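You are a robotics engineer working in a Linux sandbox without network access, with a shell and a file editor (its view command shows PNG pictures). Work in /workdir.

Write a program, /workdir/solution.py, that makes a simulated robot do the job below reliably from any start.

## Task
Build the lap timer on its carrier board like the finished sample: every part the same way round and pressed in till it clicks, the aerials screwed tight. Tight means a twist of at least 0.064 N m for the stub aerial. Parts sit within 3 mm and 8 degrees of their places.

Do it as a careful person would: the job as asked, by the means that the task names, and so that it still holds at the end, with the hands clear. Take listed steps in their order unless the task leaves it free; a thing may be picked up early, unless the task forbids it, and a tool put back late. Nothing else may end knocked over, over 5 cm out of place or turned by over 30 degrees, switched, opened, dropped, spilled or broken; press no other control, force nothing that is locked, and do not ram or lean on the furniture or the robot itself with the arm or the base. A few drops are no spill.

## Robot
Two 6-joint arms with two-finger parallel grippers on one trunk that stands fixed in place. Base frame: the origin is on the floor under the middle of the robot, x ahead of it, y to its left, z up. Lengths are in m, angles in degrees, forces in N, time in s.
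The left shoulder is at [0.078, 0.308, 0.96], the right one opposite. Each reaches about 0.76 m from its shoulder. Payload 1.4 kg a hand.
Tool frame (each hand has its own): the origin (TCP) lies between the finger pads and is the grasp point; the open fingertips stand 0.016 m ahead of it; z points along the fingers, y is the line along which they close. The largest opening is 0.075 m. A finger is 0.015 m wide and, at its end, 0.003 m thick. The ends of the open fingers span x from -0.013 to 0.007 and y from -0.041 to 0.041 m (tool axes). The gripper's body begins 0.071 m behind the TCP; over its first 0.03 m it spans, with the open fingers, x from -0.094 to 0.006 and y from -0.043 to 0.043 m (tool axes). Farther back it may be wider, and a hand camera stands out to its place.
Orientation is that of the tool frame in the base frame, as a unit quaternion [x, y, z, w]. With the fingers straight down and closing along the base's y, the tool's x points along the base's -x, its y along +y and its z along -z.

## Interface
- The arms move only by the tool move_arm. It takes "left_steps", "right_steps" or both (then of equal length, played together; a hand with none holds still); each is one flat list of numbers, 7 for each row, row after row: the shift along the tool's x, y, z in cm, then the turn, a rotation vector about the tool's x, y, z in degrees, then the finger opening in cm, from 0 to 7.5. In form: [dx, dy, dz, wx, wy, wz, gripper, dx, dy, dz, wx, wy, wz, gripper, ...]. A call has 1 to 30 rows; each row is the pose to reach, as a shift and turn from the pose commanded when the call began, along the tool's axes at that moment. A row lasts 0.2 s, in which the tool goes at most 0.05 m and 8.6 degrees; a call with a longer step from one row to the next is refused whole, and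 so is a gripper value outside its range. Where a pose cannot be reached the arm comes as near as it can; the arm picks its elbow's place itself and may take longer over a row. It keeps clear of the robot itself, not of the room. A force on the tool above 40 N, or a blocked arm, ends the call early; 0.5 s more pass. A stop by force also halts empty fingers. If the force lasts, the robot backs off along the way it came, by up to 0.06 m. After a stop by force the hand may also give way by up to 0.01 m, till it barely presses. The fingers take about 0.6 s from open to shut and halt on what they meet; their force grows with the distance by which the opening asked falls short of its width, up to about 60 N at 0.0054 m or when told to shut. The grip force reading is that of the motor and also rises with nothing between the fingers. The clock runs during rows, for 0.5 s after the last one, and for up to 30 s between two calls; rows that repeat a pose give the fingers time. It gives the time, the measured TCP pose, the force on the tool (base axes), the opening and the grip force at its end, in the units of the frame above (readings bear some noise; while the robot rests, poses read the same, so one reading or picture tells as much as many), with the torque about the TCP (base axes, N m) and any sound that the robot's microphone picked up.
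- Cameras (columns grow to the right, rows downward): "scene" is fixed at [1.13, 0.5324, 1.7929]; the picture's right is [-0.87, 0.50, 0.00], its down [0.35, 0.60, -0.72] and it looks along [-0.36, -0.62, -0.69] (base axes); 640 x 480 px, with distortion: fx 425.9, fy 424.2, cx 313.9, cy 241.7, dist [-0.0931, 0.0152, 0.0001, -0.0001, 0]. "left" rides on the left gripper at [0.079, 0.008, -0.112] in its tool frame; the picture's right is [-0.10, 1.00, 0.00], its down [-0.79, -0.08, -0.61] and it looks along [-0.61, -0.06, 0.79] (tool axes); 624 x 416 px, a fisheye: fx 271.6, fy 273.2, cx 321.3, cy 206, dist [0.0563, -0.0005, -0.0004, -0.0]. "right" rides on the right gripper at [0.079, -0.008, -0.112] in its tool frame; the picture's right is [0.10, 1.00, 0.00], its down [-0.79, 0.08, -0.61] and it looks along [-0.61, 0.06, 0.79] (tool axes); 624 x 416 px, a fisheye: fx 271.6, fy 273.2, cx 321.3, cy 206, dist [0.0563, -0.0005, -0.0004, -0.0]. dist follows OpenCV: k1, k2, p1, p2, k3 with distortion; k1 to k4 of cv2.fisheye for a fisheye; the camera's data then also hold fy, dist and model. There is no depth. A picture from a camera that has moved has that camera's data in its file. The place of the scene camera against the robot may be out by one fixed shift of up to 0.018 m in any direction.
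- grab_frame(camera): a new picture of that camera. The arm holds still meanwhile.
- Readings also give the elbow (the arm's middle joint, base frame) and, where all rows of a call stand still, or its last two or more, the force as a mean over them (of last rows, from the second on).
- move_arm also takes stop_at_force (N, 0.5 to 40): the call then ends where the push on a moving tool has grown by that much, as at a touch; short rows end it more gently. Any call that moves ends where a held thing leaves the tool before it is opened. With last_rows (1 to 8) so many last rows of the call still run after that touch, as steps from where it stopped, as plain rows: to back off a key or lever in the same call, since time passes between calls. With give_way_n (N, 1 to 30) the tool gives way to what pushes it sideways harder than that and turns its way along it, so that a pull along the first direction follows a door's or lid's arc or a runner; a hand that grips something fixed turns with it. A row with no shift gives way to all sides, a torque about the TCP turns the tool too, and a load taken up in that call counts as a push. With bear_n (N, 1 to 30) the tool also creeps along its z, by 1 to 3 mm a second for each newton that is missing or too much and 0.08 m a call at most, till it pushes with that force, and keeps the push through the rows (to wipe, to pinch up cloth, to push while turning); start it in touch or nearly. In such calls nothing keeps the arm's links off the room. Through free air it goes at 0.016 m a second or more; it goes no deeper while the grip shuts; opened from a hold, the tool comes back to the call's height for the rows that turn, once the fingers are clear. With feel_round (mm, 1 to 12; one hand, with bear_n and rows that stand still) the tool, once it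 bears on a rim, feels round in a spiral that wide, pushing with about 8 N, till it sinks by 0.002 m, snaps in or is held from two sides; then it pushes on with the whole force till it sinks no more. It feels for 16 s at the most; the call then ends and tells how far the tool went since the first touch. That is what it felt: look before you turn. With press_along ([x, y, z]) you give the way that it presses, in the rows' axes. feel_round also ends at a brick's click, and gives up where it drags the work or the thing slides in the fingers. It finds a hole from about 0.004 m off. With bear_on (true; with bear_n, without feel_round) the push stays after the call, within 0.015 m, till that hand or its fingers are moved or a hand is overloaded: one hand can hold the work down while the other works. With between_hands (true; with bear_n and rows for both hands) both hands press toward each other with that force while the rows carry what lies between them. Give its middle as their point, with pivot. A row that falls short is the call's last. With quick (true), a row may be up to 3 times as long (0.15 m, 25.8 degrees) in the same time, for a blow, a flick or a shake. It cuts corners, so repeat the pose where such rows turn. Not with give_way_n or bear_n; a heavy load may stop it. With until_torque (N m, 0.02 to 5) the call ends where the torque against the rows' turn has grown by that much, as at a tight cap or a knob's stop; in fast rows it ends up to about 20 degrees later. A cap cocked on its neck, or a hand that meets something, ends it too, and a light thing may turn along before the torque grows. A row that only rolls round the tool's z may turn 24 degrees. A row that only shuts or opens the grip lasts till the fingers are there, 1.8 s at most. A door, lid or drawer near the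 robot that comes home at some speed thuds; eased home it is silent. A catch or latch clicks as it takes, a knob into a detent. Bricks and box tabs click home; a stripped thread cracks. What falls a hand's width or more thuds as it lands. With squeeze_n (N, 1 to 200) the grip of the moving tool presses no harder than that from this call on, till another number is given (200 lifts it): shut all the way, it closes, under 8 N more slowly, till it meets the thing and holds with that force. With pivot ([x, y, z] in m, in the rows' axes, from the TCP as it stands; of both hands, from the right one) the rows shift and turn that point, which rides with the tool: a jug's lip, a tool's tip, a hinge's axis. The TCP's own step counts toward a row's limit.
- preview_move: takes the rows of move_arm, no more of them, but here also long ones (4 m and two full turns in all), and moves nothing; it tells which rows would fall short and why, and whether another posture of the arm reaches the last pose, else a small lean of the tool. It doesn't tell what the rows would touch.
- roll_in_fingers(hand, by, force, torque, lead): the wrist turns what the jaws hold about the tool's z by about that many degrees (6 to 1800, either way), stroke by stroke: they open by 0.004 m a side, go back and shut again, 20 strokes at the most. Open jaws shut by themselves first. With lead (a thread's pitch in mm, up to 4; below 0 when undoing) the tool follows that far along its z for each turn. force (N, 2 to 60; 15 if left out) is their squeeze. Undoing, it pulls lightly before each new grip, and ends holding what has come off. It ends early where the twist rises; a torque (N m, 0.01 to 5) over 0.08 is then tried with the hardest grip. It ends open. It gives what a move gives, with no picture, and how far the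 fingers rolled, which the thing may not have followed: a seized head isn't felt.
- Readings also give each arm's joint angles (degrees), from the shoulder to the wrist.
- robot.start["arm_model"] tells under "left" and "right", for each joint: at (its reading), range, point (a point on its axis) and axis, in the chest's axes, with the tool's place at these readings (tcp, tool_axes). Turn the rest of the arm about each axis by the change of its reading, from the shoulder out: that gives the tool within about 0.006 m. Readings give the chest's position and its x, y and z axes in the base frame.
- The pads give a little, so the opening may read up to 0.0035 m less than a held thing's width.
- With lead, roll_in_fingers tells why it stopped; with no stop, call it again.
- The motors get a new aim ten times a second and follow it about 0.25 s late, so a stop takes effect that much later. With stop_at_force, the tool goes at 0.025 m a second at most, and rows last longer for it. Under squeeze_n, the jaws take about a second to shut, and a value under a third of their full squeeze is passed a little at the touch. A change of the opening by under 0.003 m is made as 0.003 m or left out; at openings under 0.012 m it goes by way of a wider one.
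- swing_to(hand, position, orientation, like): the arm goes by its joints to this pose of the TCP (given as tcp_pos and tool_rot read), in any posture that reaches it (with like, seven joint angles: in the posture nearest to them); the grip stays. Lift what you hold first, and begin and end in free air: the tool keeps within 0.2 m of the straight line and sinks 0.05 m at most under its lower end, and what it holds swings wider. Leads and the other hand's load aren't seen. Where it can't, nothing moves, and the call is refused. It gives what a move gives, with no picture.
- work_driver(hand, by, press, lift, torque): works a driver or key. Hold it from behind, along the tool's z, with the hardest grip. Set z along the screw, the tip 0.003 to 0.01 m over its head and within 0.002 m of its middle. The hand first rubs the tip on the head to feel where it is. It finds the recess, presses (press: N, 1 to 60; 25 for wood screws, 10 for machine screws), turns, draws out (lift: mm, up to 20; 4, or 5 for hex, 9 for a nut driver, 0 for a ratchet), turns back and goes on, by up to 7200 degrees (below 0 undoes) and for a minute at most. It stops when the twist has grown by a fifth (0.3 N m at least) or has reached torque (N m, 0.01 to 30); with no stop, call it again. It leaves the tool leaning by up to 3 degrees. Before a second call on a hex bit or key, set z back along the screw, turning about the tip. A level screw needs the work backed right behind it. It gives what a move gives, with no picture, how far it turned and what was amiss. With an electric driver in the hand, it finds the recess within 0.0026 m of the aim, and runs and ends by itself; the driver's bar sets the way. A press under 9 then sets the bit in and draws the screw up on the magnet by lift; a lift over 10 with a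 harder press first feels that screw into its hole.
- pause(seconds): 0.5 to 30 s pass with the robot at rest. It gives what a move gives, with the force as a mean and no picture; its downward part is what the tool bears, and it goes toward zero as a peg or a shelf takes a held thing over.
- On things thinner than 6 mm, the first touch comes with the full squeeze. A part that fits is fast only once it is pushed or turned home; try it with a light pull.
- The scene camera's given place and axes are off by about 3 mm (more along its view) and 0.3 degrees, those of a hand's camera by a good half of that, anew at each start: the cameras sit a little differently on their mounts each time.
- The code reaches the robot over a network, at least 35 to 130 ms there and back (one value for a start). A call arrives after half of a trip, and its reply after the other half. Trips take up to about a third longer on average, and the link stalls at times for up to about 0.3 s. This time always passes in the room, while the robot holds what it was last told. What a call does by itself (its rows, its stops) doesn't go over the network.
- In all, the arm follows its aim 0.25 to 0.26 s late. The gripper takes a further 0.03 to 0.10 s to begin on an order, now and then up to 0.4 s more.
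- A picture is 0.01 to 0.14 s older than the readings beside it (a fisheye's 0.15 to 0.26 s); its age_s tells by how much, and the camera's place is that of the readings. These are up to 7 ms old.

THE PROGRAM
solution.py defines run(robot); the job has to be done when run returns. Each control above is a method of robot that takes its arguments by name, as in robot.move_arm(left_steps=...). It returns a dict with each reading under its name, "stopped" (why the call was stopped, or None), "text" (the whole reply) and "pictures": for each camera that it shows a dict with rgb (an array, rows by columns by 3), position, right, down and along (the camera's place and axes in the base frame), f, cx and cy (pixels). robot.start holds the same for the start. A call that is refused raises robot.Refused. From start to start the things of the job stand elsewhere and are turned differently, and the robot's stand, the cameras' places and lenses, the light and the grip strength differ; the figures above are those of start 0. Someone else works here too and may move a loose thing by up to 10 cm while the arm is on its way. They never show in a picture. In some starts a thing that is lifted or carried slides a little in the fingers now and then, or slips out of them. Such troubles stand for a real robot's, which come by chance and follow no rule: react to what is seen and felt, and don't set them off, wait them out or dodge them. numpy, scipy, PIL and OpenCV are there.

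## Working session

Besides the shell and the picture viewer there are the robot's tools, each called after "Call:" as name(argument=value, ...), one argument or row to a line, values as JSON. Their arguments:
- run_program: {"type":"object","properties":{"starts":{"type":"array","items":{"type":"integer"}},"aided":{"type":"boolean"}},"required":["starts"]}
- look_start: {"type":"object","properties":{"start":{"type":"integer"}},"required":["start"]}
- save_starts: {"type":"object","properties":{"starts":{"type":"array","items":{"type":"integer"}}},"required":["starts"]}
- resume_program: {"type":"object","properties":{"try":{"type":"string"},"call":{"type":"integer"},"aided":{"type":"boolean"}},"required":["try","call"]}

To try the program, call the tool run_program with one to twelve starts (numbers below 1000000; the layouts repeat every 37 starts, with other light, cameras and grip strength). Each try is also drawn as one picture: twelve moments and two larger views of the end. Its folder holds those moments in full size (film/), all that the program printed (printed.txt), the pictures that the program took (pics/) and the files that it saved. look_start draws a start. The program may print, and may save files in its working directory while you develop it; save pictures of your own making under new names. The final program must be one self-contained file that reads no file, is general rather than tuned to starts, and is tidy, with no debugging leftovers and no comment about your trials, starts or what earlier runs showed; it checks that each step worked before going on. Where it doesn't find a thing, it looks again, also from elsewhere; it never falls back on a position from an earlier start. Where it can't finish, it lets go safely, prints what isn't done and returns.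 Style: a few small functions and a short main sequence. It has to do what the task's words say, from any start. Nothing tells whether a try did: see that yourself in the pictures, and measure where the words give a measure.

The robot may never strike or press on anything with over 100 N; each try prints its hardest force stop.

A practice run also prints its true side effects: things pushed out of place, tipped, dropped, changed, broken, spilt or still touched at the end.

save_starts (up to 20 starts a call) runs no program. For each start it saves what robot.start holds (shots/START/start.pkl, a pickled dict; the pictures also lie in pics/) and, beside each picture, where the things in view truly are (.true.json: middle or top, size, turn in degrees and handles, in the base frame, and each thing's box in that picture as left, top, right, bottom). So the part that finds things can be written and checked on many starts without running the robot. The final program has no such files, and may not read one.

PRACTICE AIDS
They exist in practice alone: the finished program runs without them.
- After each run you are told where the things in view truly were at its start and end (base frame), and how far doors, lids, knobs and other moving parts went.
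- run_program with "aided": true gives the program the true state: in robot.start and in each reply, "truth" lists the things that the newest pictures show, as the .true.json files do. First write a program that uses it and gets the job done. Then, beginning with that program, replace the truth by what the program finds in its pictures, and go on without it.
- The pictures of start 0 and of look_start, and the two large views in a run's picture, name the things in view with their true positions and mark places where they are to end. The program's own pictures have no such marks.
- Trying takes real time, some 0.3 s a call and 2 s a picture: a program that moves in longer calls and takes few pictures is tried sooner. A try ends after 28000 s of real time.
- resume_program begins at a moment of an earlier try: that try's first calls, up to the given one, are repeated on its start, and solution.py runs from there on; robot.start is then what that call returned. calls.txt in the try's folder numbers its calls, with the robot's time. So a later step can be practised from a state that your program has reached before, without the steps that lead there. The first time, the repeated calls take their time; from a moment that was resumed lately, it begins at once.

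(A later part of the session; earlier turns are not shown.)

```bash
cd /workdir; cat src/e_arm.py src/f_plan.py
```

```text
# ---------------------------------------------------------------- the arms

DOWN = turn('y', 180)
WRIST = np.array([-44, 0, -166.3])
UPPER_ARM, FOREARM, ELBOW_KINK = 264.0, np.hypot(245, 60), np.degrees(np.arctan2(60, 245))
LIMITS = np.array([(-100, 75), (-60, 117), (ELBOW_KINK + 5, 170), (-87.5, 87.5), (3, 177), (-117.5, 117.5)]).T
STIFFNESS = np.array([80, 80, 80, 10, 10, 10]) * 1e3  # N mm per radian
FRICTION, RUN_UP = .27, 1.0  # how far a joint lags in its direction of motion, and the way that brings this about
LONGEST_PUSH = 300  # how far a command may lie beyond the hand
TRUNK = np.array([(97, 0, -125, 1), (-95, 0, -85, 1)]), (170, 215)  # two points of the hand and the least x for each
PARKED = np.array([-50, 5, 100, 70, 90, 0.])

# Unknowns of an arm: six joint offsets, the camera's shift and turn on its mount, three joints' sag, two links' lengths.
ERROR_SPREAD = np.r_[1.2, [2] * 5, 1.2, 1.2, 1.7, [.15] * 3, .4, .7, 2, 4, 4]
USUAL_SAG = np.array([0, 1.8, 7.5])


def forward(side, joints, longer=(0, 0)):
    q = np.moveaxis(joints, -1, 0)
    return (at(60, 300 * side, 960) @ turn('z', -side * q[0]) @ at(20) @ turn('y', q[1]) @ at(z=UPPER_ARM + longer[0])
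            @ turn('y', q[2] - 90 - ELBOW_KINK) @ at(FOREARM + longer[1]) @ turn('y', q[3] - 90 + ELBOW_KINK) @ at(z=-74)
            @ turn('x', side * (q[4] - 90)) @ turn('z', side * q[5]) @ DOWN @ at(*-WRIST))


def inverse(side, pose, longer=(0, 0)):
    """The joints for a pose in the base frame, and how much farther the arm could stretch."""
    upper, fore = UPPER_ARM + longer[0], FOREARM + longer[1]
    x, y, z = np.moveaxis(origin(pose) + pose[..., :3, :3] @ WRIST - [60, 300 * side, 960], -1, 0)
    heading = np.degrees(np.arctan2(y, x))
    hand = turn('z', -heading) @ pose @ DOWN
    pitch = np.arctan2(hand[..., 0, 2], hand[..., 2, 2])
    lean, roll = -np.arcsin(np.clip(hand[..., 1, 2], -1, 1)), np.arctan2(hand[..., 1, 0], hand[..., 1, 1])
    out, up = np.hypot(x, y) - 20 + 74 * np.sin(pitch), z + 74 * np.cos(pitch)
    bend = np.arccos(np.clip((out ** 2 + up ** 2 - upper ** 2 - fore ** 2) / (2 * upper * fore), -1, .996))
    shoulder = np.degrees(np.arctan2(out, up) - np.arctan2(fore * np.sin(bend), upper + fore * np.cos(bend)))
    elbow = np.degrees(bend) + ELBOW_KINK
    joints = np.stack([-side * heading, shoulder, elbow, np.degrees(pitch) - shoulder - elbow + 180,
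                       90 + side * np.degrees(lean), side * np.degrees(roll)], -1)
    return joints, upper + fore - np.hypot(out, up)


def misreading(joints, errors):
    """By how much the joints truly stand off their readings."""
    upper, fore, hand = np.moveaxis(np.radians(np.cumsum(joints[..., 1:4], -1)), -1, 0)
    wrist_load = .1 * np.sin(hand)
    elbow_load = wrist_load + .454 * np.sin(fore - np.radians(ELBOW_KINK))
    loads = np.stack([elbow_load + .792 * np.sin(upper), elbow_load, wrist_load], -1)
    offsets = errors[:6] + np.zeros_like(joints)
    offsets[..., 1:4] += (USUAL_SAG + errors[12:15]) * loads
    return offsets


def pointing(point, yaw=0.0, pitch=0.0):
    """A hand pose with level jaws: straight down, leant forward by pitch, then turned by yaw."""
    return at(*point) @ turn('z', yaw) @ turn('y', -np.asarray(pitch)) @ DOWN


def hull_points(opening):
    """Points all over the hand's surface and its camera."""
    points = [(x, y, z) for x, z in ((95, -96), (97, -130), (60, -96), (35, -85), (8, -71), (20, -150), (-50, -150))
              for y in (-24, -12, 0, 12, 24)]
    depths = np.r_[16, 13, 9, 4, -4, -13, -25, -38, -48, -71]
    for side in (1, -1):
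        rings = finger_rings(opening, side).reshape(len(FINGER), -1)
        rings = np.stack([np.interp(-depths, -FINGER[:, 0], column) for column in rings.T], 1).reshape(-1, 4, 3)
        points += [*rings.reshape(-1, 3), *(rings[:, 1] + rings[:, 2]) / 2, *(rings[:2, 0] + rings[:2, 3]) / 2]
    return np.array(points, float)


class Arm:
    """One arm with its camera. It is moved by true poses; what it is told makes up for its known errors."""

    def __init__(self, rig, name, side):
        self.rig, self.name, self.side = rig, name, side
        self.lens = Lens(rig.robot.start['pictures'][name])
        self.errors = np.zeros(len(ERROR_SPREAD))
        self.tcp_sightings = []
        self.opening = 75.0
        self.load = np.zeros((0, 3))
        self.note(rig.robot.start)
        self.aim, self.lag, self.stopped = self.joints, np.zeros(6), None

    def note(self, reply):
        axes = Rotation.from_quat(reply[self.name + '_tool_rot']).as_matrix()
        self.joints = inverse(self.side, frame(axes, np.multiply(reply[self.name + '_tcp_pos'], 1e3)))[0]
        self.width = reply[self.name + '_grip_width'] * 1e3
        self.rig.heard += str(reply.get('heard') or '')
        self.rig.time = reply['time']

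    def mount(self, errors):
        nominal = at(78.9, 7.7 * self.side, -112.3) @ turn('z', 90 + 5.6 * self.side) @ turn('x', -37.75)
        return nominal @ step(errors[6:12])

    def pose_at(self, joints):
        return self.rig.base @ forward(self.side, joints + misreading(joints, self.errors), self.errors[15:])

    @property
    def pose(self):
        return self.pose_at(self.joints)

    def solve(self, pose):
        """The joints to tell for a pose, or for the nearest one within reach."""
        joints = inverse(self.side, inv(self.rig.base) @ pose, self.errors[15:])[0]
        return np.clip(joints - misreading(joints - misreading(joints, self.errors), self.errors), *LIMITS)

    def slack(self, poses):
        """How far poses are from the arm's limits, in degrees, with 2 mm of reach counted as one."""
        poses = inv(self.rig.base) @ poses
        joints, stretch = inverse(self.side, poses, self.errors[15:])
        joints = joints - misreading(joints, self.errors)
        room = np.minimum(stretch, (poses[..., 0, :] @ TRUNK[0].T - TRUNK[1]).min(-1))
        return np.minimum(np.minimum(joints - LIMITS[0], LIMITS[1] - joints).min(-1), room / 2)

    def rows(self, start, path, stride, swing=8.0):
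        """Spaces rows along a path of joints, by at most so many mm and degrees."""
        path = np.vstack([start, path])
        path = np.linspace(path[:-1], path[1:], 6, axis=1).reshape(-1, 6)
        poses = forward(self.side, path)
        steps = gap(poses[:-1], poses[1:])
        effort = np.r_[0, np.cumsum(np.maximum(norm(steps[:, :3], axis=1) / stride, norm(steps[:, 3:], axis=1) / swing))]
        marks = np.linspace(0, effort[-1], int(effort[-1]) + 2)[1:]
        return np.stack([np.interp(marks, effort, column) for column in path.T], 1)

    def send(self, rows, **options):
        """Plays rows of joints."""
        for chunk in np.array_split(rows, (len(rows) + 29) // 30):
            steps = gap(forward(self.side, self.aim), forward(self.side, chunk))
            steps = np.c_[steps[:, :3] / 10, steps[:, 3:], np.full(len(chunk), self.opening / 10)]
            reply = self.rig.robot.move_arm(**{self.name + '_steps': steps.ravel().tolist()}, **options)
            self.note(reply)
            self.aim, self.stopped = chunk[-1], reply['stopped']
            if self.stopped or any('out of reach' in key for key in reply):
                self.aim = np.clip(self.joints, *LIMITS)
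                self.rig.renew()
                break

    def renew(self):
        """Commands the arm's aim outright; all other moves are steps from the last command."""
        pose = forward(self.side, self.aim)
        with suppress(self.rig.robot.Refused):
            self.note(self.rig.robot.swing_to(
                hand=self.name, position=(origin(pose) / 1e3).tolist(), like=np.insert(self.aim, 2, 0).tolist(),
                orientation=Rotation.from_matrix(pose[:3, :3]).as_quat().tolist()))

    def play(self, path, stride=40.0, swing=8.0, rest=1, **options):
        rows = self.rows(self.aim, path, stride, swing)
        self.send(np.vstack([rows, *[rows[-1]] * rest]), **options)

    def sweep(self, commands, counts):
        """Goes through the commands in so many rows each. An arm that strains counts as blocked where a call ends."""
        ends = np.vstack([self.aim, commands])
        self.send(np.vstack([np.linspace(a, b, max(count, len(self.rows(a, b, 45))) + 1)[1:]
                             for a, b, count in zip(ends, ends[1:], counts)]))

    def line(self, start, end):
        change = gap(start, end)
        shares = np.linspace(0, 1, 13)[1:]
        return self.solve(np.array([start @ step(change * share) for share in shares]))

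    def follow(self, path, **options):
        """Plays a path of joints, each told ahead by as much as its friction keeps it back."""
        self.play(np.clip(path + FRICTION * np.tanh(3 * np.gradient(path, axis=0)), *LIMITS), **options)

    def go(self, *poses, **options):
        """Moves through the poses in straight lines."""
        poses = [self.pose_at(self.aim), *poses]
        self.play(np.vstack([self.line(a, b) for a, b in zip(poses, poses[1:])]), **options)

    def lower(self, pose, height, touching=False):
        """Comes straight down to a pose, and learns by how much the joints lag there. Gives the shift that is left.

        A run-up makes every joint arrive from a known side, so that its friction acts alike each time.
        """
        path = self.solve(at(z=np.linspace(height, 0, 5)) @ pose)
        way = np.sign(path[-1] - path[0] + .1)
        path = np.clip(path + self.lag + way * FRICTION, *LIMITS)
        run_up = np.clip(path[0] - way * (RUN_UP - way * (path[-1] - path[0])).clip(0), *LIMITS)
        self.send(np.vstack([self.rows(self.aim, path[0], 15), run_up, run_up, self.rows(run_up, path, 7), path[-1]]))
        miss = origin(pose) - origin(self.pose)
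        if not touching and np.abs(miss).max() < 5:
            self.lag = self.lag + self.solve(pose) - self.joints
            self.lag /= max(np.abs(self.lag).max() / 1.5, 1)
        return miss

    def hover(self, pose):
        """Travels to a pose in free air and comes down to it as it will come down to the work below."""
        self.travel(at(z=12) @ pose, rest=0)
        self.lag = np.zeros(6)
        self.lower(pose, 12)

    def lift(self, height, stride=15):
        self.go(at(z=height) @ self.pose, stride=stride)

    def raised(self, poses):
        """The poses, lifted till the hand and its load clear all that stands on the bench."""
        points = np.r_[hull_points(self.width), self.load] @ np.swapaxes(poses[:, :3, :3], 1, 2) + origin(poses)[:, None]
        need = (height_at(self.rig.skyline, points) - points[..., 2]).max(1)
        return at(z=maximum_filter1d(need, 5).clip(0)) @ poses

    def rise(self, stride=20):
        self.go(*self.raised(self.pose[None]), stride=stride, rest=0)

    def travel(self, pose, rest=1):
        """Goes up, across by the joints and down to a pose."""
        for _ in range(3):
            start, goal = self.pose_at(self.aim), self.solve(pose)
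            across = self.raised(self.pose_at(np.linspace(self.aim, goal, 25)))
            up = self.rows(self.aim, self.line(start, across[0]), 30)
            over = self.rows(up[-1], self.solve(across), 42)
            down = self.rows(over[-1], self.line(across[-1], pose), 22)
            self.send(np.vstack([up, over, over[-1], down, *[down[-1]] * rest]))
            if self.stopped or np.abs(self.aim - goal).max() < 4:
                break
        if self.stopped:
            raise Trouble('the %s arm was stopped on its way' % self.name)

    def park(self):
        if np.abs(self.aim - PARKED).max() > 3:
            self.travel(self.pose_at(PARKED), rest=0)

    def grip(self, opening, **options):
        self.opening = opening
        self.play(self.aim, **options)

    def pushing(self, pose, point, force):
        """The command with which the soft joints, held in a pose, push on a point with a force."""
        joints = self.solve(pose)
        changes = self.pose_at(joints + np.eye(6) * 1e-3) @ inv(self.pose_at(joints))
        torques = (changes[:, :3] @ np.r_[point, 1] - point) @ force / np.radians(1e-3)
        commands = np.clip(joints + np.degrees(torques / STIFFNESS) * np.linspace(0, 1, 60)[:, None],
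                           LIMITS[0] - [0, 0, 4, 0, 0, 0], LIMITS[1])
        ahead = norm(origin(forward(self.side, commands)) - origin(forward(self.side, joints)), axis=1)
        return commands[ahead < LONGEST_PUSH][-1]

    def look(self):
        reply = self.rig.robot.grab_frame(camera=self.name)
        picture = reply['pictures'][self.name]
        self.rig.heard += str(reply.get('heard') or '')
        left, _, right = np.linalg.svd(np.stack([picture['right'], picture['down'], picture['along']], 1))
        camera = frame(left @ right, np.multiply(picture['position'], 1e3))
        self.joints = inverse(self.side, camera @ inv(self.mount(np.zeros(12))))[0]
        mount = self.mount(self.errors)
        return View(picture['rgb'], self.lens, self.pose @ mount, mount, self.width, self.joints)

    def viewpoint(self, point, distance, yaws=(0, 20, -20), steepest=-10):
        """An easy pose from which the point shows well clear of the fingers."""
        shoulder = put(self.rig.base, [60, 300 * self.side, 960])
        heading = np.degrees(np.arctan2(*(point - shoulder)[1::-1]))
        pitch, yaw = (a.ravel() for a in np.meshgrid(np.arange(steepest, 56, 4), yaws))
        mount = self.mount(self.errors)
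        poses = pointing(point, heading + yaw, pitch) @ at(*-put(mount @ turn('x', 19), [0, 0, distance]))
        return self.raised(poses[[np.argmin(pitch + np.abs(yaw) / 5 + 9 * np.maximum(8 - self.slack(poses), 0))]])[0]


def locate_carrier(picture):
    """The base frame in the carrier's, roughly, from the green board and the pink mat in the scene picture."""
    xs, ys = np.arange(200, 900, 2), np.arange(-800, 600, 2)
    ground = np.stack(np.broadcast_arrays(xs[:, None], ys, CARRIER_HEIGHT), -1) / 1e3 - picture['position']
    seen = ground.reshape(-1, 3) @ np.stack([picture['right'], picture['down'], picture['along']], 1)
    matrix = np.array([[picture['f'], 0, picture['cx']], [0, picture['fy'], picture['cy']], [0, 0, 1]])
    pixels = cv2.projectPoints(seen, np.zeros(3), np.zeros(3), matrix, np.array(picture['dist'], float))[0]
    top = cv2.remap(picture['rgb'], pixels.reshape(len(xs), len(ys), 2).astype(F32), None, cv2.INTER_LINEAR) + F32(8)
    red, green, blue = np.moveaxis(top, -1, 0)

    def count(mask, length, width):
        return cv2.boxFilter(mask.astype(F32), -1, (width // 2, length // 2), normalize=False)

    board, mat = (green > 1.12 * blue) & (green > 1.02 * red), (red > 1.15 * green) & (blue > green)
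    score = 2 * count(board, 140, 220) - count(board, 170, 250) + np.roll(count(mat, 126, 280), (36, 144), (0, 1)) / 2
    row, column = np.unravel_index(score.argmax(), score.shape)
    return at(-xs[row], -ys[column], -CARRIER_HEIGHT)


class Rig:
    """Both arms and where the robot stands against the carrier."""
< truncated lines 276-286 >
...n."""
        for arm in self.arms:
            arm.renew()

    def use(self, arm):
        for other in self.arms:
            if other is not arm:
                other.park()

    def arm_near(self, point):
        return self.arms[int(put(inv(self.base), point)[1] > 0)]

    def learn(self, arm, view, information):
        """Fits the robot's stand and the arms' errors to all the camera poses that the carrier has shown."""
        weights = np.linalg.cholesky(inv(inv(information + np.eye(6) * 1e-4) + inv(spread(.9, .9, .9, .3, .3, .3)))).T
        self.sightings[arm].append((view.joints, inv(view.camera), weights))

        def unpack(x):
            return turn('z', x[2]) @ at(x[0], x[1], -CARRIER_HEIGHT), np.split(x[3:], 2)

        def misses(x):
            (base, both), terms = unpack(x), [x[2:3] / .25]
            for a, errors in zip(self.arms, both):
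                terms.append(errors / ERROR_SPREAD)
                if self.sightings[a]:
                    joints, boards, trust = map(np.array, zip(*self.sightings[a]))
                    cameras = base @ forward(a.side, joints + misreading(joints, errors), errors[15:]) @ a.mount(errors)
                    terms.append((trust @ gap(np.eye(4), cameras @ boards)[..., None]).ravel())
                    terms.append((origin(inv(a.mount(errors))) - np.median(a.tcp_sightings, 0)) / [.15, .3, .8])
            return np.concatenate(terms)

        yaw = gap(np.eye(4), self.base)[5]
        x = np.r_[origin(turn('z', -yaw) @ self.base)[:2], yaw, self.arms[0].errors, self.arms[1].errors]
        x = least_squares(misses, x, method='lm').x
        self.base, (self.arms[0].errors, self.arms[1].errors) = unpack(x)

    def calibrate(self, arm):
        """Looks at the carrier from several sides to learn the arm's errors."""
        self.use(arm)
        for y, distance, yaws, steepest in ((20, 250, [0], 5), (0, 200, [-45, -30], 10), (40, 190, [40, 25], 20),
                                            (30, 185, [0], 42), (50, 220, [-20, 20], -10)):
            arm.travel(arm.viewpoint(np.array([-10, y * arm.side, 0]), distance, np.multiply(yaws, arm.side), steepest))
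            view = arm.look()
            arm.tcp_sightings.append(finger_offset(view, arm.mount(np.zeros(12))))
            information = register(view, CARRIER, reaches=(12,) if self.sightings[arm] else (50, 12), doubt=20)
            if information is not None:
                self.learn(arm, view, information)
        if len(self.sightings[arm]) < 2:
            raise Trouble('the %s hand did not find the carrier board' % arm.name)


# ---------------------------------------------------------------- planning how to take and put a part

PLAY = 9       # how much wider than a part the jaws open
REGRASP = 7    # the cost of setting a part down and taking it anew
BLOCKED = 30   # the cost of having to clear another part away
AWKWARD = 30   # the cost of dragging a part to a better place first


@dataclass
class Grasp:
    """The hand's pose in a part's frame, the part's width between the jaws and what speaks against it; or arrays."""
    pose: np.ndarray
    width: np.ndarray
    cost: np.ndarray


@cache
def grasps(kind):
    ways = []
    for depth, cost in ((1.2, 12), (2.5, 2), (4, 1.25), (6.5, .8)):
        pads = at(z=depth - FINGER[0, 0])
        for spin in range(0, 360 // kind.symmetry, 15 if kind.round else 90):
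            ways += [(turn('z', spin) @ pointing((0, 0, hold), 0, angle) @ pads, kind.size[1 - spin // 90 % 2], cost)
                     for hold in kind.holds for angle in range(-180, 180, 5)]
        if kind in (CELL, AERIAL):
            ways += [(at(z=kind.size[2] / 2) @ turn('x', way) @ pads, kind.size[2], cost + 3) for way in (90, -90)]
    poses, widths, costs = map(np.array, zip(*ways))
    if kind is BUZZER:  # its square plug shows only from the side
        costs = costs + 8 * (poses[:, 2, 0] + .3).clip(0)
    return Grasp(poses, widths, costs)


def fingertips(hands):
    """Poses of the shut hand in these attitudes that put its lowest edge at the origin."""
    return hands @ at(np.clip(40 * hands[..., 2, 0], -5, 6), 0, -FINGER[0, 0])


def hand_points(hands, width):
    """Points on hands that open and shut round this width, lowered by a margin that grows toward the wrist."""
    shut = hull_points(width)
    points = np.r_[hull_points(width + PLAY), shut[shut[:, 2] > 0]].astype(F32)
    placed = points @ np.swapaxes(hands[:, :3, :3], 1, 2).astype(F32) + origin(hands)[:, None].astype(F32)
    placed[..., 2] -= np.interp(-points[:, 2], [-13, 40, 95], [.3, 2, 5])
    return placed


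class Terrain:
    """What is in a hand's way: fixed things forbid a pose, loose ones and a narrow miss make it dearer."""

    def __init__(self, fixed, loose):
        self.heights = height_map([solid for part in loose for solid in part.solids], fixed)
        self.layers = np.dstack([grow(fixed, 2)] + [grow(self.heights, margin) for margin in (2, 4, 7, 11)])

    def cost(self, hands, width):
        points = hand_points(hands, width)
        depths = (height_at(self.layers, points) - points[..., 2:]).max(1)
        return np.where(depths[:, 0] > 3, np.inf, (depths / 1.5).clip(0, [2, 1, 1, 1, 1]) @ [10, BLOCKED, 4, 1.5, .5])

    def free_spots(self, radius, reserved):
        """The roomiest level spot near the front in each stretch of the bench."""
        heights = self.heights
        uneven = (grow(heights, 1) + grow(-heights, 1) > .5) | (heights < BENCH - 1) | (heights > 3) | reserved
        room = cv2.distanceTransform(np.uint8(~uneven), cv2.DIST_L2, 5) - radius
        x, y = np.indices(MAP_SIZE) + MAP_START[:, None, None]
        merit = np.where((room > 4) & (x < 30) & ((x < -75) | (abs(y) > 115)), room.clip(0, 22) - x / 8, -np.inf)
        spots = []
        for middle in range(-420, 300, 85):
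            stretch = np.s_[:, middle - 35 - MAP_START[1]:middle + 35 - MAP_START[1]]
            best = np.unravel_index(merit[stretch].argmax(), merit[stretch].shape)
            if merit[stretch][best] > -np.inf:
                spots.append([array[stretch][best] for array in (x, y, heights)])
        return spots


class Planner:
    """Finds the cheapest way for a part to its seat, by way of free spots on the bench if need be.

    Without a seat the way ends on any free spot.
    """

    def __init__(self, bench, kind, seat, without, reserved=False):
        self.bench, self.kind, self.seat, self.reserved = bench, kind, seat, reserved
        self.arms, self.grasps = bench.rig.arms, grasps(kind)
        self.twins = turn('z', np.arange(kind.symmetry) * 360 / kind.symmetry)
        fixed, loose = bench.ground, [part for part in bench.loose if part not in without]
        self.terrain = Terrain(fixed, loose)
        self.direct = np.full((len(self.arms), len(self.grasps.cost)), np.inf)
        if seat is not None:
            seated = moved(seat, kind.solids)
            own_bay = grow(height_map(seated), 6) > -100
            self.at_seat = Terrain(np.where(own_bay, F32(corners(seated)[:, 2].min() + kind.floor), fixed), loose)
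            self.direct = np.array([self.fitting(arm, self.grasps).min(0) for arm in self.arms])

    def costs(self, arm, poses, grasp, terrain, lean=.65):
        """What holding the part costs, by its pose, by its turns that look alike and by the grasp."""
        twins = poses[:, None] @ self.twins
        upward = np.einsum('pti,gij->jptg', twins[..., 2, :3].astype(F32), grasp.pose[:, :3, :3].astype(F32))
        place = np.array(np.nonzero((abs(upward[1]) < lean) & (upward[2] < -.1) & (upward[0] < .7)))
        hands = twins[place[0], place[1]] @ grasp.pose[place[2]]
        slack = arm.slack(hands)
        place, hands, slack = place[:, slack > 1], hands[slack > 1], slack[slack > 1]
        pitched, leant = hands[:, 2, 0] ** 2, hands[:, 2, 1] ** 2
        cost = 3 * pitched + 20 * (pitched - .6).clip(0) + 12 * leant + 4 * (1 - slack / 14).clip(0) ** 2
        cost += (-arm.side * hands[:, 1, 3] - 130).clip(0) / 15  # far across the body an arm's errors are little known
        for width in np.unique(grasp.width):
            these = np.flatnonzero(grasp.width[place[2]] == width)
            for chunk in np.array_split(these, len(these) // 3000 + 1):
                cost[chunk] += terrain.cost(hands[chunk], width)
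        for failed in self.bench.failures:
            cost += 5 * np.exp(-(((hands - failed)[:, :3] / [.6, .6, .6, 25]) ** 2).sum((1, 2)))
        table = np.full(upward.shape[1:], np.inf, F32)
        table[tuple(place)] = cost
        return table

    def seating(self, arm, grasp):
        """What each grasp costs at the seat. Jaws round a module's ends would land on its sockets."""
        by_the_ends = abs(grasp.pose[:, :3, 1]) @ [self.kind.symmetry == 1, 0, 1] > .5
        return self.costs(arm, self.seat[None], grasp, self.at_seat)[0] + np.where(by_the_ends, np.inf, 0)

    def swings(self, arm, grasp):
        """The same for a hand that turns the part clockwise on its seat by 0, 15, 30 ... degrees."""
        costs = self.seating(arm, grasp)
        return np.maximum.accumulate([np.roll(costs, turns, 0) for turns in range(10 if self.kind is AERIAL else 1)])

    def fitting(self, arm, grasp):
        """What fitting costs, by the part's turn and the grasp. An aerial's thread must be started at once."""
        return self.swings(arm, grasp)[2 * (self.kind is AERIAL)]

    @cached_property
    def stages(self):
        """The poses in which the part may be set down, what the way on from each costs, and that for each grasp."""
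        kind, poses, risks = self.kind, [], []
        for spot in self.terrain.free_spots(max(kind.size) / 2 + 4, self.reserved):
            for rest in rests(kind):
                if not (kind is CELL and rest[2, 2] > .5):
                    yaws = range(0, 360 // (kind.symmetry if abs(rest[2, 2]) > .5 else 1), 30)
                    poses += [at(*spot) @ turn('z', yaw) @ rest for yaw in yaws]
                    risks += [0 if np.allclose(rest, rests(kind)[0]) or kind is FUSE else 5] * len(yaws)
        poses = np.array(poses).reshape(-1, 4, 4)
        holding = np.array([self.costs(arm, poses, self.grasps, self.terrain, .1).min(1) for arm in self.arms])
        onward, by_grasp = np.add(risks, REGRASP), self.direct
        for _ in range(3):
            if self.seat is not None:
                best = np.minimum(self.direct, by_grasp) + self.grasps.cost
                onward = np.add(risks, REGRASP) + (holding + best[:, None]).min((0, 2))
            by_grasp = (holding + onward[:, None]).min(1, initial=np.inf)
        return poses, onward, by_grasp

    def first_step(self, part):
        """The arm that takes the part, its grasp with the cost of the whole way, and whether it is to be fitted so."""
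        taking = np.array([self.costs(arm, part.pose[None], self.grasps, self.terrain)[0] for arm in self.arms])
        sure_of_tilt = self.kind.round or self.bench.lies_level(part)
        totals, fits = taking + self.grasps.cost + np.where(sure_of_tilt, self.direct[:, None], np.inf), True
        if totals.min() >= self.direct.min() + REGRASP + 4:
            staged = taking + self.grasps.cost + self.stages[2][:, None]
            totals, fits = (staged, False) if staged.min() < totals.min() else (totals, True)
        arm, twin, index = np.unravel_index(totals.argmin(), totals.shape)
        return self.arms[arm], Grasp(self.twins[twin] @ self.grasps.pose[index], self.grasps.width[index], totals.min()), fits

    def best_seat(self, arm, pose, width):
        """The turn on its seat that suits a part in this grasp best, or None if the grasp is of no use there."""
        costs = self.fitting(arm, Grasp(pose[None], np.array([width]), 0))[:, 0]
        return self.twins[costs.argmin()] if costs.min() < self.direct.min() + 25 else None

    def best_swing(self):
        """The arm and the grasp with which a part on its seat is best worked at, and the turn of a stroke."""
        costs = np.stack([self.swings(arm, self.grasps) for arm in self.arms], -1).T + self.grasps.cost[:, None, None]
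        costs = costs + 40 / (np.arange(costs.shape[-1]) + .01)
        if costs.min() == np.inf:
            raise Trouble('the %s cannot be reached on its seat' % self.kind.name)
        arm, index, twin, steps = np.unravel_index(costs.argmin(), costs.shape)
        return self.arms[arm], Grasp(self.twins[twin] @ self.grasps.pose[index], self.grasps.width[index], 0), 15 * steps

    def best_way(self, part):
        """The open way along which a part is best dragged, and what it costs to go on from its end."""
        heights, rise = self.terrain.heights, self.terrain.heights - F32(corners(part.solids)[:, 2].min())
        rough = blur(np.where(heights < BENCH - 1, F32(30), np.maximum(rise - 1, -rise / 8).clip(0, 8)), min(part.kind.size) / 3)
        ways = np.concatenate([turn('z', np.arange(0, 360, 10))[:, :3, 0] * length for length in (20, 40, 65, 90)])
        bumps = height_at(rough, part.middle + np.linspace(ways / 4, ways, 8))
        costs = 20 * (bumps.max(0) + bumps[-1]) + norm(ways, axis=1) / 8
        likely = [i for i in np.argsort(costs)[:30] if costs[i] < costs.min() + 50]
        poses = at(*ways[likely].T) @ part.pose
        taking = np.array([self.costs(arm, poses, self.grasps, self.terrain).min(1) for arm in self.arms])
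        onward = (taking + self.grasps.cost + np.minimum(self.direct, self.stages[2])[:, None]).min((0, 2)).clip(0, 100)
        off_middle = abs(origin(inv(self.bench.rig.base) @ poses)[:, 0] - 450)
        best = np.argmin(costs[likely] + onward + off_middle / 8)
        return ways[likely[best]], onward[best]

    def best_drag(self, part, way):
        """The arm and the shut hand's place on a part's top with which it is dragged along a way."""
        top = np.r_[part.middle[:2], corners(part.solids)[:, 2].max()]
        hands = fingertips(pointing((0, 0, 0), *(a.ravel() for a in np.mgrid[0:360:20, 0:56:8])))
        tips = Grasp(hands, np.zeros(len(hands)), 0)
        places = at(*np.linspace(top, top + way, 5).T)
        costs = np.array([self.costs(arm, places, tips, self.terrain)[:, 0].sum(0) for arm in self.arms])
        if costs.min() == np.inf:
            raise Trouble('the %s cannot be reached where it lies' % self.kind.name)
        arm, index = np.unravel_index(costs.argmin(), costs.shape)
        return self.arms[arm], Grasp(inv(part.pose) @ at(*top) @ hands[index], -PLAY, 0)

    def best_stage(self, arm, pose, width):
        """Where a part is best set down from a grasp, or None."""
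        poses, onward, _ = self.stages
        costs = self.costs(arm, poses, Grasp(pose[None], np.array([width]), 0), self.terrain, .25)[..., 0]
        costs = costs + np.minimum(onward, 200)[:, None]
        if costs.min(initial=np.inf) < np.inf:
            stage, twin = np.unravel_index(costs.argmin(), costs.shape)
            return poses[stage] @ self.twins[twin]
```

```bash
cd /workdir; cat src/g_bench.py; cat sm.py tr.sh; for s in 562 566 588; do echo == $s; grep -n -E "SPIN|INSTALL buzzer|INSTALL stub" runs/030_start$s/trace.txt | head -12 | cut -c1-220; done
```

```text
# ---------------------------------------------------------------- keeping track of the bench

RIGHT_STATIONS = ((-10, -170), (-90, -90), (-90, -230), (-90, -370), (-70, -510))
LEFT_STATIONS = ((-110, 30), (-90, 160), (-80, 280), (10, 230))
ALL_STATIONS = [(x, y) for x in (-110, 10) for y in range(-545, 380, 115)]
ANGLES = (((0, 20, -20), -10), ((40, 25), 10), ((-40, -25), 10), ((0, 20, -20), 30))  # yaws and least pitch of a look


class Bench:
    """What the robot knows of the loose parts, the fitted ones and all that stands about."""

    def __init__(self, rig):
        self.rig, self.loose, self.fitted = rig, [], []
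        self.mat, self.tray, self.carrier = MAT, TRAY, np.eye(4)  # fitted parts' poses are given on the carrier
        self.failures = []  # hand poses with which a step went wrong
        self.missed = []  # parts that were not where they seemed to be
        self.furniture = self.ground = height_map([TABLE, LEDGE, *FIXTURES])

    def board(self):
        return CARRIER + [solid for part in self.fitted for solid in part.solids]

    def update(self):
        """Renews the heights of what is fixed and of the room that a travelling hand must keep."""
        self.ground = height_map(self.mat + self.tray + moved(self.carrier, self.board()), self.furniture)
        heights = height_map([solid for part in self.loose for solid in part.solids], self.ground)
        self.rig.skyline = cv2.dilate(heights.clip(22), np.ones((51, 51))) + 20

    def seats_left(self, kind):
        return len(kind.seats) - sum(part.kind is kind for part in self.fitted)

    def loose_of(self, kind):
        return [part for part in self.loose if part.kind is kind]

    def failures_at(self, part):
        return sum(norm(origin(hand) - part.middle) < 35 for hand in self.failures)

    def lies_level(self, part):
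        return support(self.ground, part)[1] < .5 and (part.kind.symmetry > 1 or part.pose[2, 2] > .5)

    def look(self, arm, held=()):
        """A picture, placed by the carrier where that is near. Follows the carrier if it has slid."""
        view = arm.look()
        read, others = view.camera, [(part.kind.solids, inv(self.carrier) @ part.pose) for part in held]
        distance = norm((origin(view.tool) - origin(self.carrier))[:2] / [1.3, 1])
        for reaches in ((16,), (45, 12))[:int(distance < 180) + int(distance < 110)]:
            view.camera = inv(self.carrier) @ read
            view.information = register(view, self.board(), others, reaches)
            if view.information is not None:
                x, y, _, _, _, yaw = gap(np.eye(4), read @ inv(view.camera))
                slid = gap(self.carrier, at(x, y) @ turn('z', yaw))
                if distance < 110 and norm(slid * [1, 1, 0, 0, 0, 2]) > 8:
                    self.carrier = at(x, y) @ turn('z', yaw)
                view.camera = self.carrier @ view.camera
                return view
        view.camera = read
        return view

    def look_at(self, arm, point, distance, angle=0):
        self.rig.use(arm)
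        arm.opening = 75
        arm.travel(arm.viewpoint(point, distance, *ANGLES[angle % len(ANGLES)]))
        return self.look(arm)

    def scan(self, view, centre, radius):
        """Renews the loose parts round a point from a picture. Gives those that it shows."""
        self.update()
        found = Scan(self, view).parts([kind for kind in KINDS if self.seats_left(kind)], centre, radius)
        for known, doubted in ((self.fitted, 2), (self.missed, .5 * (radius > 60))):
            found = [new for new in found if new.quality > doubted
                     or all(part.kind is not new.kind or norm(part.middle - new.middle) > 20 for part in known)]
        found = [part for part in found if view.shows(part.solids)]
        self.loose = found + [old for old in self.loose if all(norm(old.middle - new.middle) > 13 for new in found)
                              and not (norm((old.middle - centre)[:2]) < radius - 12 and view.shows(old.solids))]
        self.update()
        return found

    def survey(self, arm):
        """Looks over the arm's half of the bench."""
        points = [np.array([x, y, 0.]) for x, y in (LEFT_STATIONS if arm.side > 0 else RIGHT_STATIONS)]
        views = [self.look_at(arm, point, 250) for point in points]
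        for view in views:
            if view.information is None:
                view.information = register(view, SAMPLE, doubt=10)
            if view.information is not None:
                self.rig.learn(arm, view, view.information)
        if arm.side > 0:
            self.tray = placed_as_seen(views[1:], TRAY)
        else:
            self.mat = placed_as_seen(views[1:], MAT)
        for view, point in zip(views, points):
            self.scan(view, point, 125)

    def search(self, kind, angle):
        """Looks all over the bench till a part of this kind turns up; first where one is likeliest."""
        lost = [part.middle[:2] for part in self.missed if part.kind is kind] or [np.array([-100, 250])]
        surplus = [part for part in self.loose if len(self.loose_of(part.kind)) > self.seats_left(part.kind)]
        looks = [(*part.middle[:2], 170, 60) for part in sorted(surplus, key=lambda part: part.quality)]
        looks += [(*point, 240, 125) for point in sorted(ALL_STATIONS, key=lambda point: norm(point - lost[-1]))]
        for x, y, distance, radius in looks:
            point = np.array([x, y, 0.])
            self.scan(self.look_at(self.rig.arm_near(point), point, distance, angle), point, radius)
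            if self.loose_of(kind):
                return
        raise Missing('no loose %s was found' % kind.name)

    def spot(self, part, arm, angle):
        """The part as a close look shows it now. If it has gone, a wider look follows."""
        centre, angle = part.middle, 3 - angle if part.kind is BUZZER else angle
        found = [new for new in self.scan(self.look_at(arm, centre, 170, angle), centre, 60) if new.kind is part.kind]
        if found:
            return min(found, key=lambda new: norm(new.middle - centre))
        self.loose = [other for other in self.loose if other is not part]
        self.scan(self.look_at(arm, centre, 250, angle + 1), centre, 125)
        self.missed.append(part)
        raise Trouble('the %s is not where it was' % part.kind.name)

    def locate(self, view, part, guess, prior, reach):
        """Fits a part to a picture near its last pose. Gives how well it matches, and the pose."""
        near = [(other.kind.solids, other.pose) for other in self.loose
                if other is not part and 13 < norm(other.middle - part.middle) < 70]
        things = [(self.board(), self.carrier), *near]
        scenery = things + [([TABLE, LEDGE, BIN, *self.mat, *self.tray], np.eye(4))]
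        fits = [(*likeness(view, solids, part.pose, scenery, reach), solids) for solids in (part.kind.solids, *part.kind.guises)]
        _, pose, solids = max(fits, key=lambda fit: fit[0])
        pose, spin = align(view, solids, pose, guess, prior, things)[0], np.eye(4)
        if part.kind is BUZZER:  # only its small plug shows its turn
            spin = max(turn('z', np.arange(-45, 45, 5)), key=lambda spin: likeness(view, solids, pose @ spin, scenery)[0])
            solids, prior = moved(spin, solids), inv(inv(prior) + np.diag([0, 0, 0, 0, 0, 100]))
            pose = align(view, solids, pose, guess, prior, things, (1.3, .9, .9, .9))[0]
        return likeness(view, solids, pose, scenery)[0], pose @ spin

    def refine(self, view, part, reach):
        """Fits a loose part to a picture, as far as the ground leaves it free. Gives how well it matches."""
        height = .7 + support(self.ground, part)[1] * .4
        tilt, axes = .7 if self.lies_level(part) else 5, inv(part.pose) @ at(*part.middle)
        match, part.pose = self.locate(view, part, part.pose, spread(4, 4, height, tilt, tilt, 10, pose=axes), reach)
        return match


"""sm.py RUN [start]: one line per seat"""
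import sys,re,glob
for f in sorted(glob.glob(f'runs/{int(sys.argv[1]):03d}_start{sys.argv[2] if len(sys.argv)>2 else "*"}/trace.txt'),key=lambda f:int(f.split('start')[1].split('/')[0])):
    print('==',f.split('/')[1],end='');out=[];t0=None
    for l in open(f):
        m=re.match(r'\[(\d+) (\d+) (\d+)/(\d+)\] +(.*)',l)
        if not m: continue
        n,t,w,c,r=m.groups()
        if r.startswith('INSTALL'): out.append([f'{n}@{t} '+r[8:].split('[')[0].split()[-1 if 'module' not in r and 'cap' not in r else 0][:5]])
        elif r.startswith('END'): out.append([f'END {n} calls {t}s wall {w} cpu {c}'])
        elif not out: continue
        elif r.startswith('take '): out[-1].append('T'+re.search(r' p(-?\d+)',r).group(1))
        elif r.startswith('goal stage'): out[-1].append('>st')
        elif r.startswith('goal SEAT'): out[-1].append('>'+(re.search(r"p(-?\d+)",r).group(1) if 'None' not in r else 'None'))
        elif r.startswith('HOOKED'): out[-1].append('h')
        elif r.startswith('PUSH'): w=r.split();out[-1].append(('!' if w[1]=='21' else '!!') if w[2]=='True' else '' if w[1]=='21' else 'x')
        elif r.startswith('SCREWED'): out[-1].append('S' if 'True' in r[:14] else 'S?')
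        elif r.startswith('FREE False'): out[-1].append('(held)')
        elif r.startswith('TROUBLE'): out[-1].append(f'[{n} '+re.sub(r'^TROUBLE (the )?(stub aerial|video receiver|power module|\w+) ','',r).strip()[:22]+']')
        elif r.startswith(('SEARCH','BLOCKER','CARRIER','REFUSED','DRAG')): out[-1].append(r[:4])
        elif r.startswith('<'):
            if 'left the' in r or 'thud' in r or 'limit' in r or 'reach' in r or 'crack' in r: out[-1].append(f'<{n} '+' '.join(k for k in('left the','thud','limit','reach','crack') if k in r)+'>')
    print('\n  '+'\n  '.join(' '.join(x for x in o if x) for o in out if len(o)>1 or 'END' in o[0]))
#!/bin/bash
# tr.sh folder [pattern]
grep -E "${2:-INSTALL|TROUBLE|<move|REFUSED|goal|Error}" runs/$1/trace.txt | sed -E 's/^\[([0-9]+) [0-9]+ [0-9\/]+\] +/\1 /; s/ +/ /g; s/\[ /[/g; s/; the commanded pose is now the measured one//; s/hand out of reach, approached as far as the arm can/OOR/; s/\(1 is at the shoulder\)//' | cut -c1-${3:-170}
== 562
252:[102 242 650/88] INSTALL buzzer [ 58. -54.   0.]
271:[114 278 742/106]    SPIN buzzer [-164.2 -375.9   26.1] yaw -10 tilt 2 q0.77 (array([-168.8, -375.7,   27.4]), 166.0, 1)
277:[117 284 757/107]    SPIN buzzer [ 57.5 -60.3  20.3] yaw -1 tilt 8 q0.77 (array([ 53.8, -59.1,  19.4]), 176.0, 9)
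281:[120 289 772/108]    SPIN buzzer [ 59.6 -57.   16.6] yaw -1 tilt 9 q0.77 (array([ 55.8, -56.1,  15.4]), 176.0, 10)
286:[128 309 809/108] INSTALL stub aerial [ 58.  -27.    5.9]
368:[295 621 1512/153] INSTALL stub aerial [58.  27.   5.9]
473:[482 980 2288/220] INSTALL stub aerial [ 58.  -81.    5.9]
572:[666 1311 2977/254] INSTALL stub aerial [58.  81.   5.9]
== 566
240:[98 230 591/72] INSTALL buzzer [ 58. -54.   0.]
252:[110 259 652/81]    SPIN buzzer [ -74.2 -343.3   26.1] yaw 60 tilt 2 q0.61 (array([ -71.8, -335.1,   29.4]), -29.0, 1)
281:[128 309 760/100]    SPIN buzzer [-155.9  -86.    27.7] yaw 1 tilt 2 q0.66 (array([-157.6,  -80.7,   27.4]), 1.0, 1)
287:[131 314 774/101]    SPIN buzzer [ 57.3 -55.8  19.6] yaw -0 tilt 9 q0.66 (array([ 56.1, -48.2,  19.4]), 0.0, 9)
291:[134 320 792/103]    SPIN buzzer [ 55.6 -58.2  16.1] yaw -0 tilt 8 q0.66 (array([ 55.2, -51.2,  15.4]), 0.0, 9)
297:[145 347 845/103] INSTALL stub aerial [ 58.  -27.    5.9]
372:[281 614 1436/145] INSTALL stub aerial [58.  27.   5.9]
461:[433 929 2149/210] INSTALL stub aerial [ 58.  -81.    5.9]
557:[603 1238 2811/250] INSTALL stub aerial [58.  81.   5.9]
== 588
200:[85 188 512/66] INSTALL buzzer [ 58. -54.   0.]
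215:[96 218 586/82]    SPIN buzzer [-133.9 -371.    33.4] yaw -5 tilt 1 q0.75 (array([-143.6, -367.6,   34.4]), -96.0, 1)
221:[99 225 602/83]    SPIN buzzer [ 59.5 -55.4  19.3] yaw 90 tilt 8 q0.75 (array([ 56.9, -59.2,  21.4]), 0.0, 8)
225:[102 229 616/84]    SPIN buzzer [ 60.  -58.2  14.9] yaw 90 tilt 8 q0.75 (array([ 57.9, -60.2,  15.4]), 0.0, 9)
232:[109 251 677/86]    SPIN buzzer [ 58.1 -52.8  10.4] yaw 90 tilt 0 q0.75 (array([ 56. , -54.2,  10.4]), 0.0, 2)
239:[120 271 711/87] INSTALL stub aerial [ 58.  -27.    5.9]
336:[250 546 1300/128] INSTALL stub aerial [58.  27.   5.9]
413:[375 833 1917/172] INSTALL stub aerial [ 58.  -81.    5.9]
467:[481 1049 2373/191] INSTALL stub aerial [58.  81.   5.9]
4455:[1074 2764 6438/975] INSTALL stub aerial [58.  81.   5.9]
4596:[1112 2856 6609/1013] INSTALL stub aerial [58.  81.   5.9]
```

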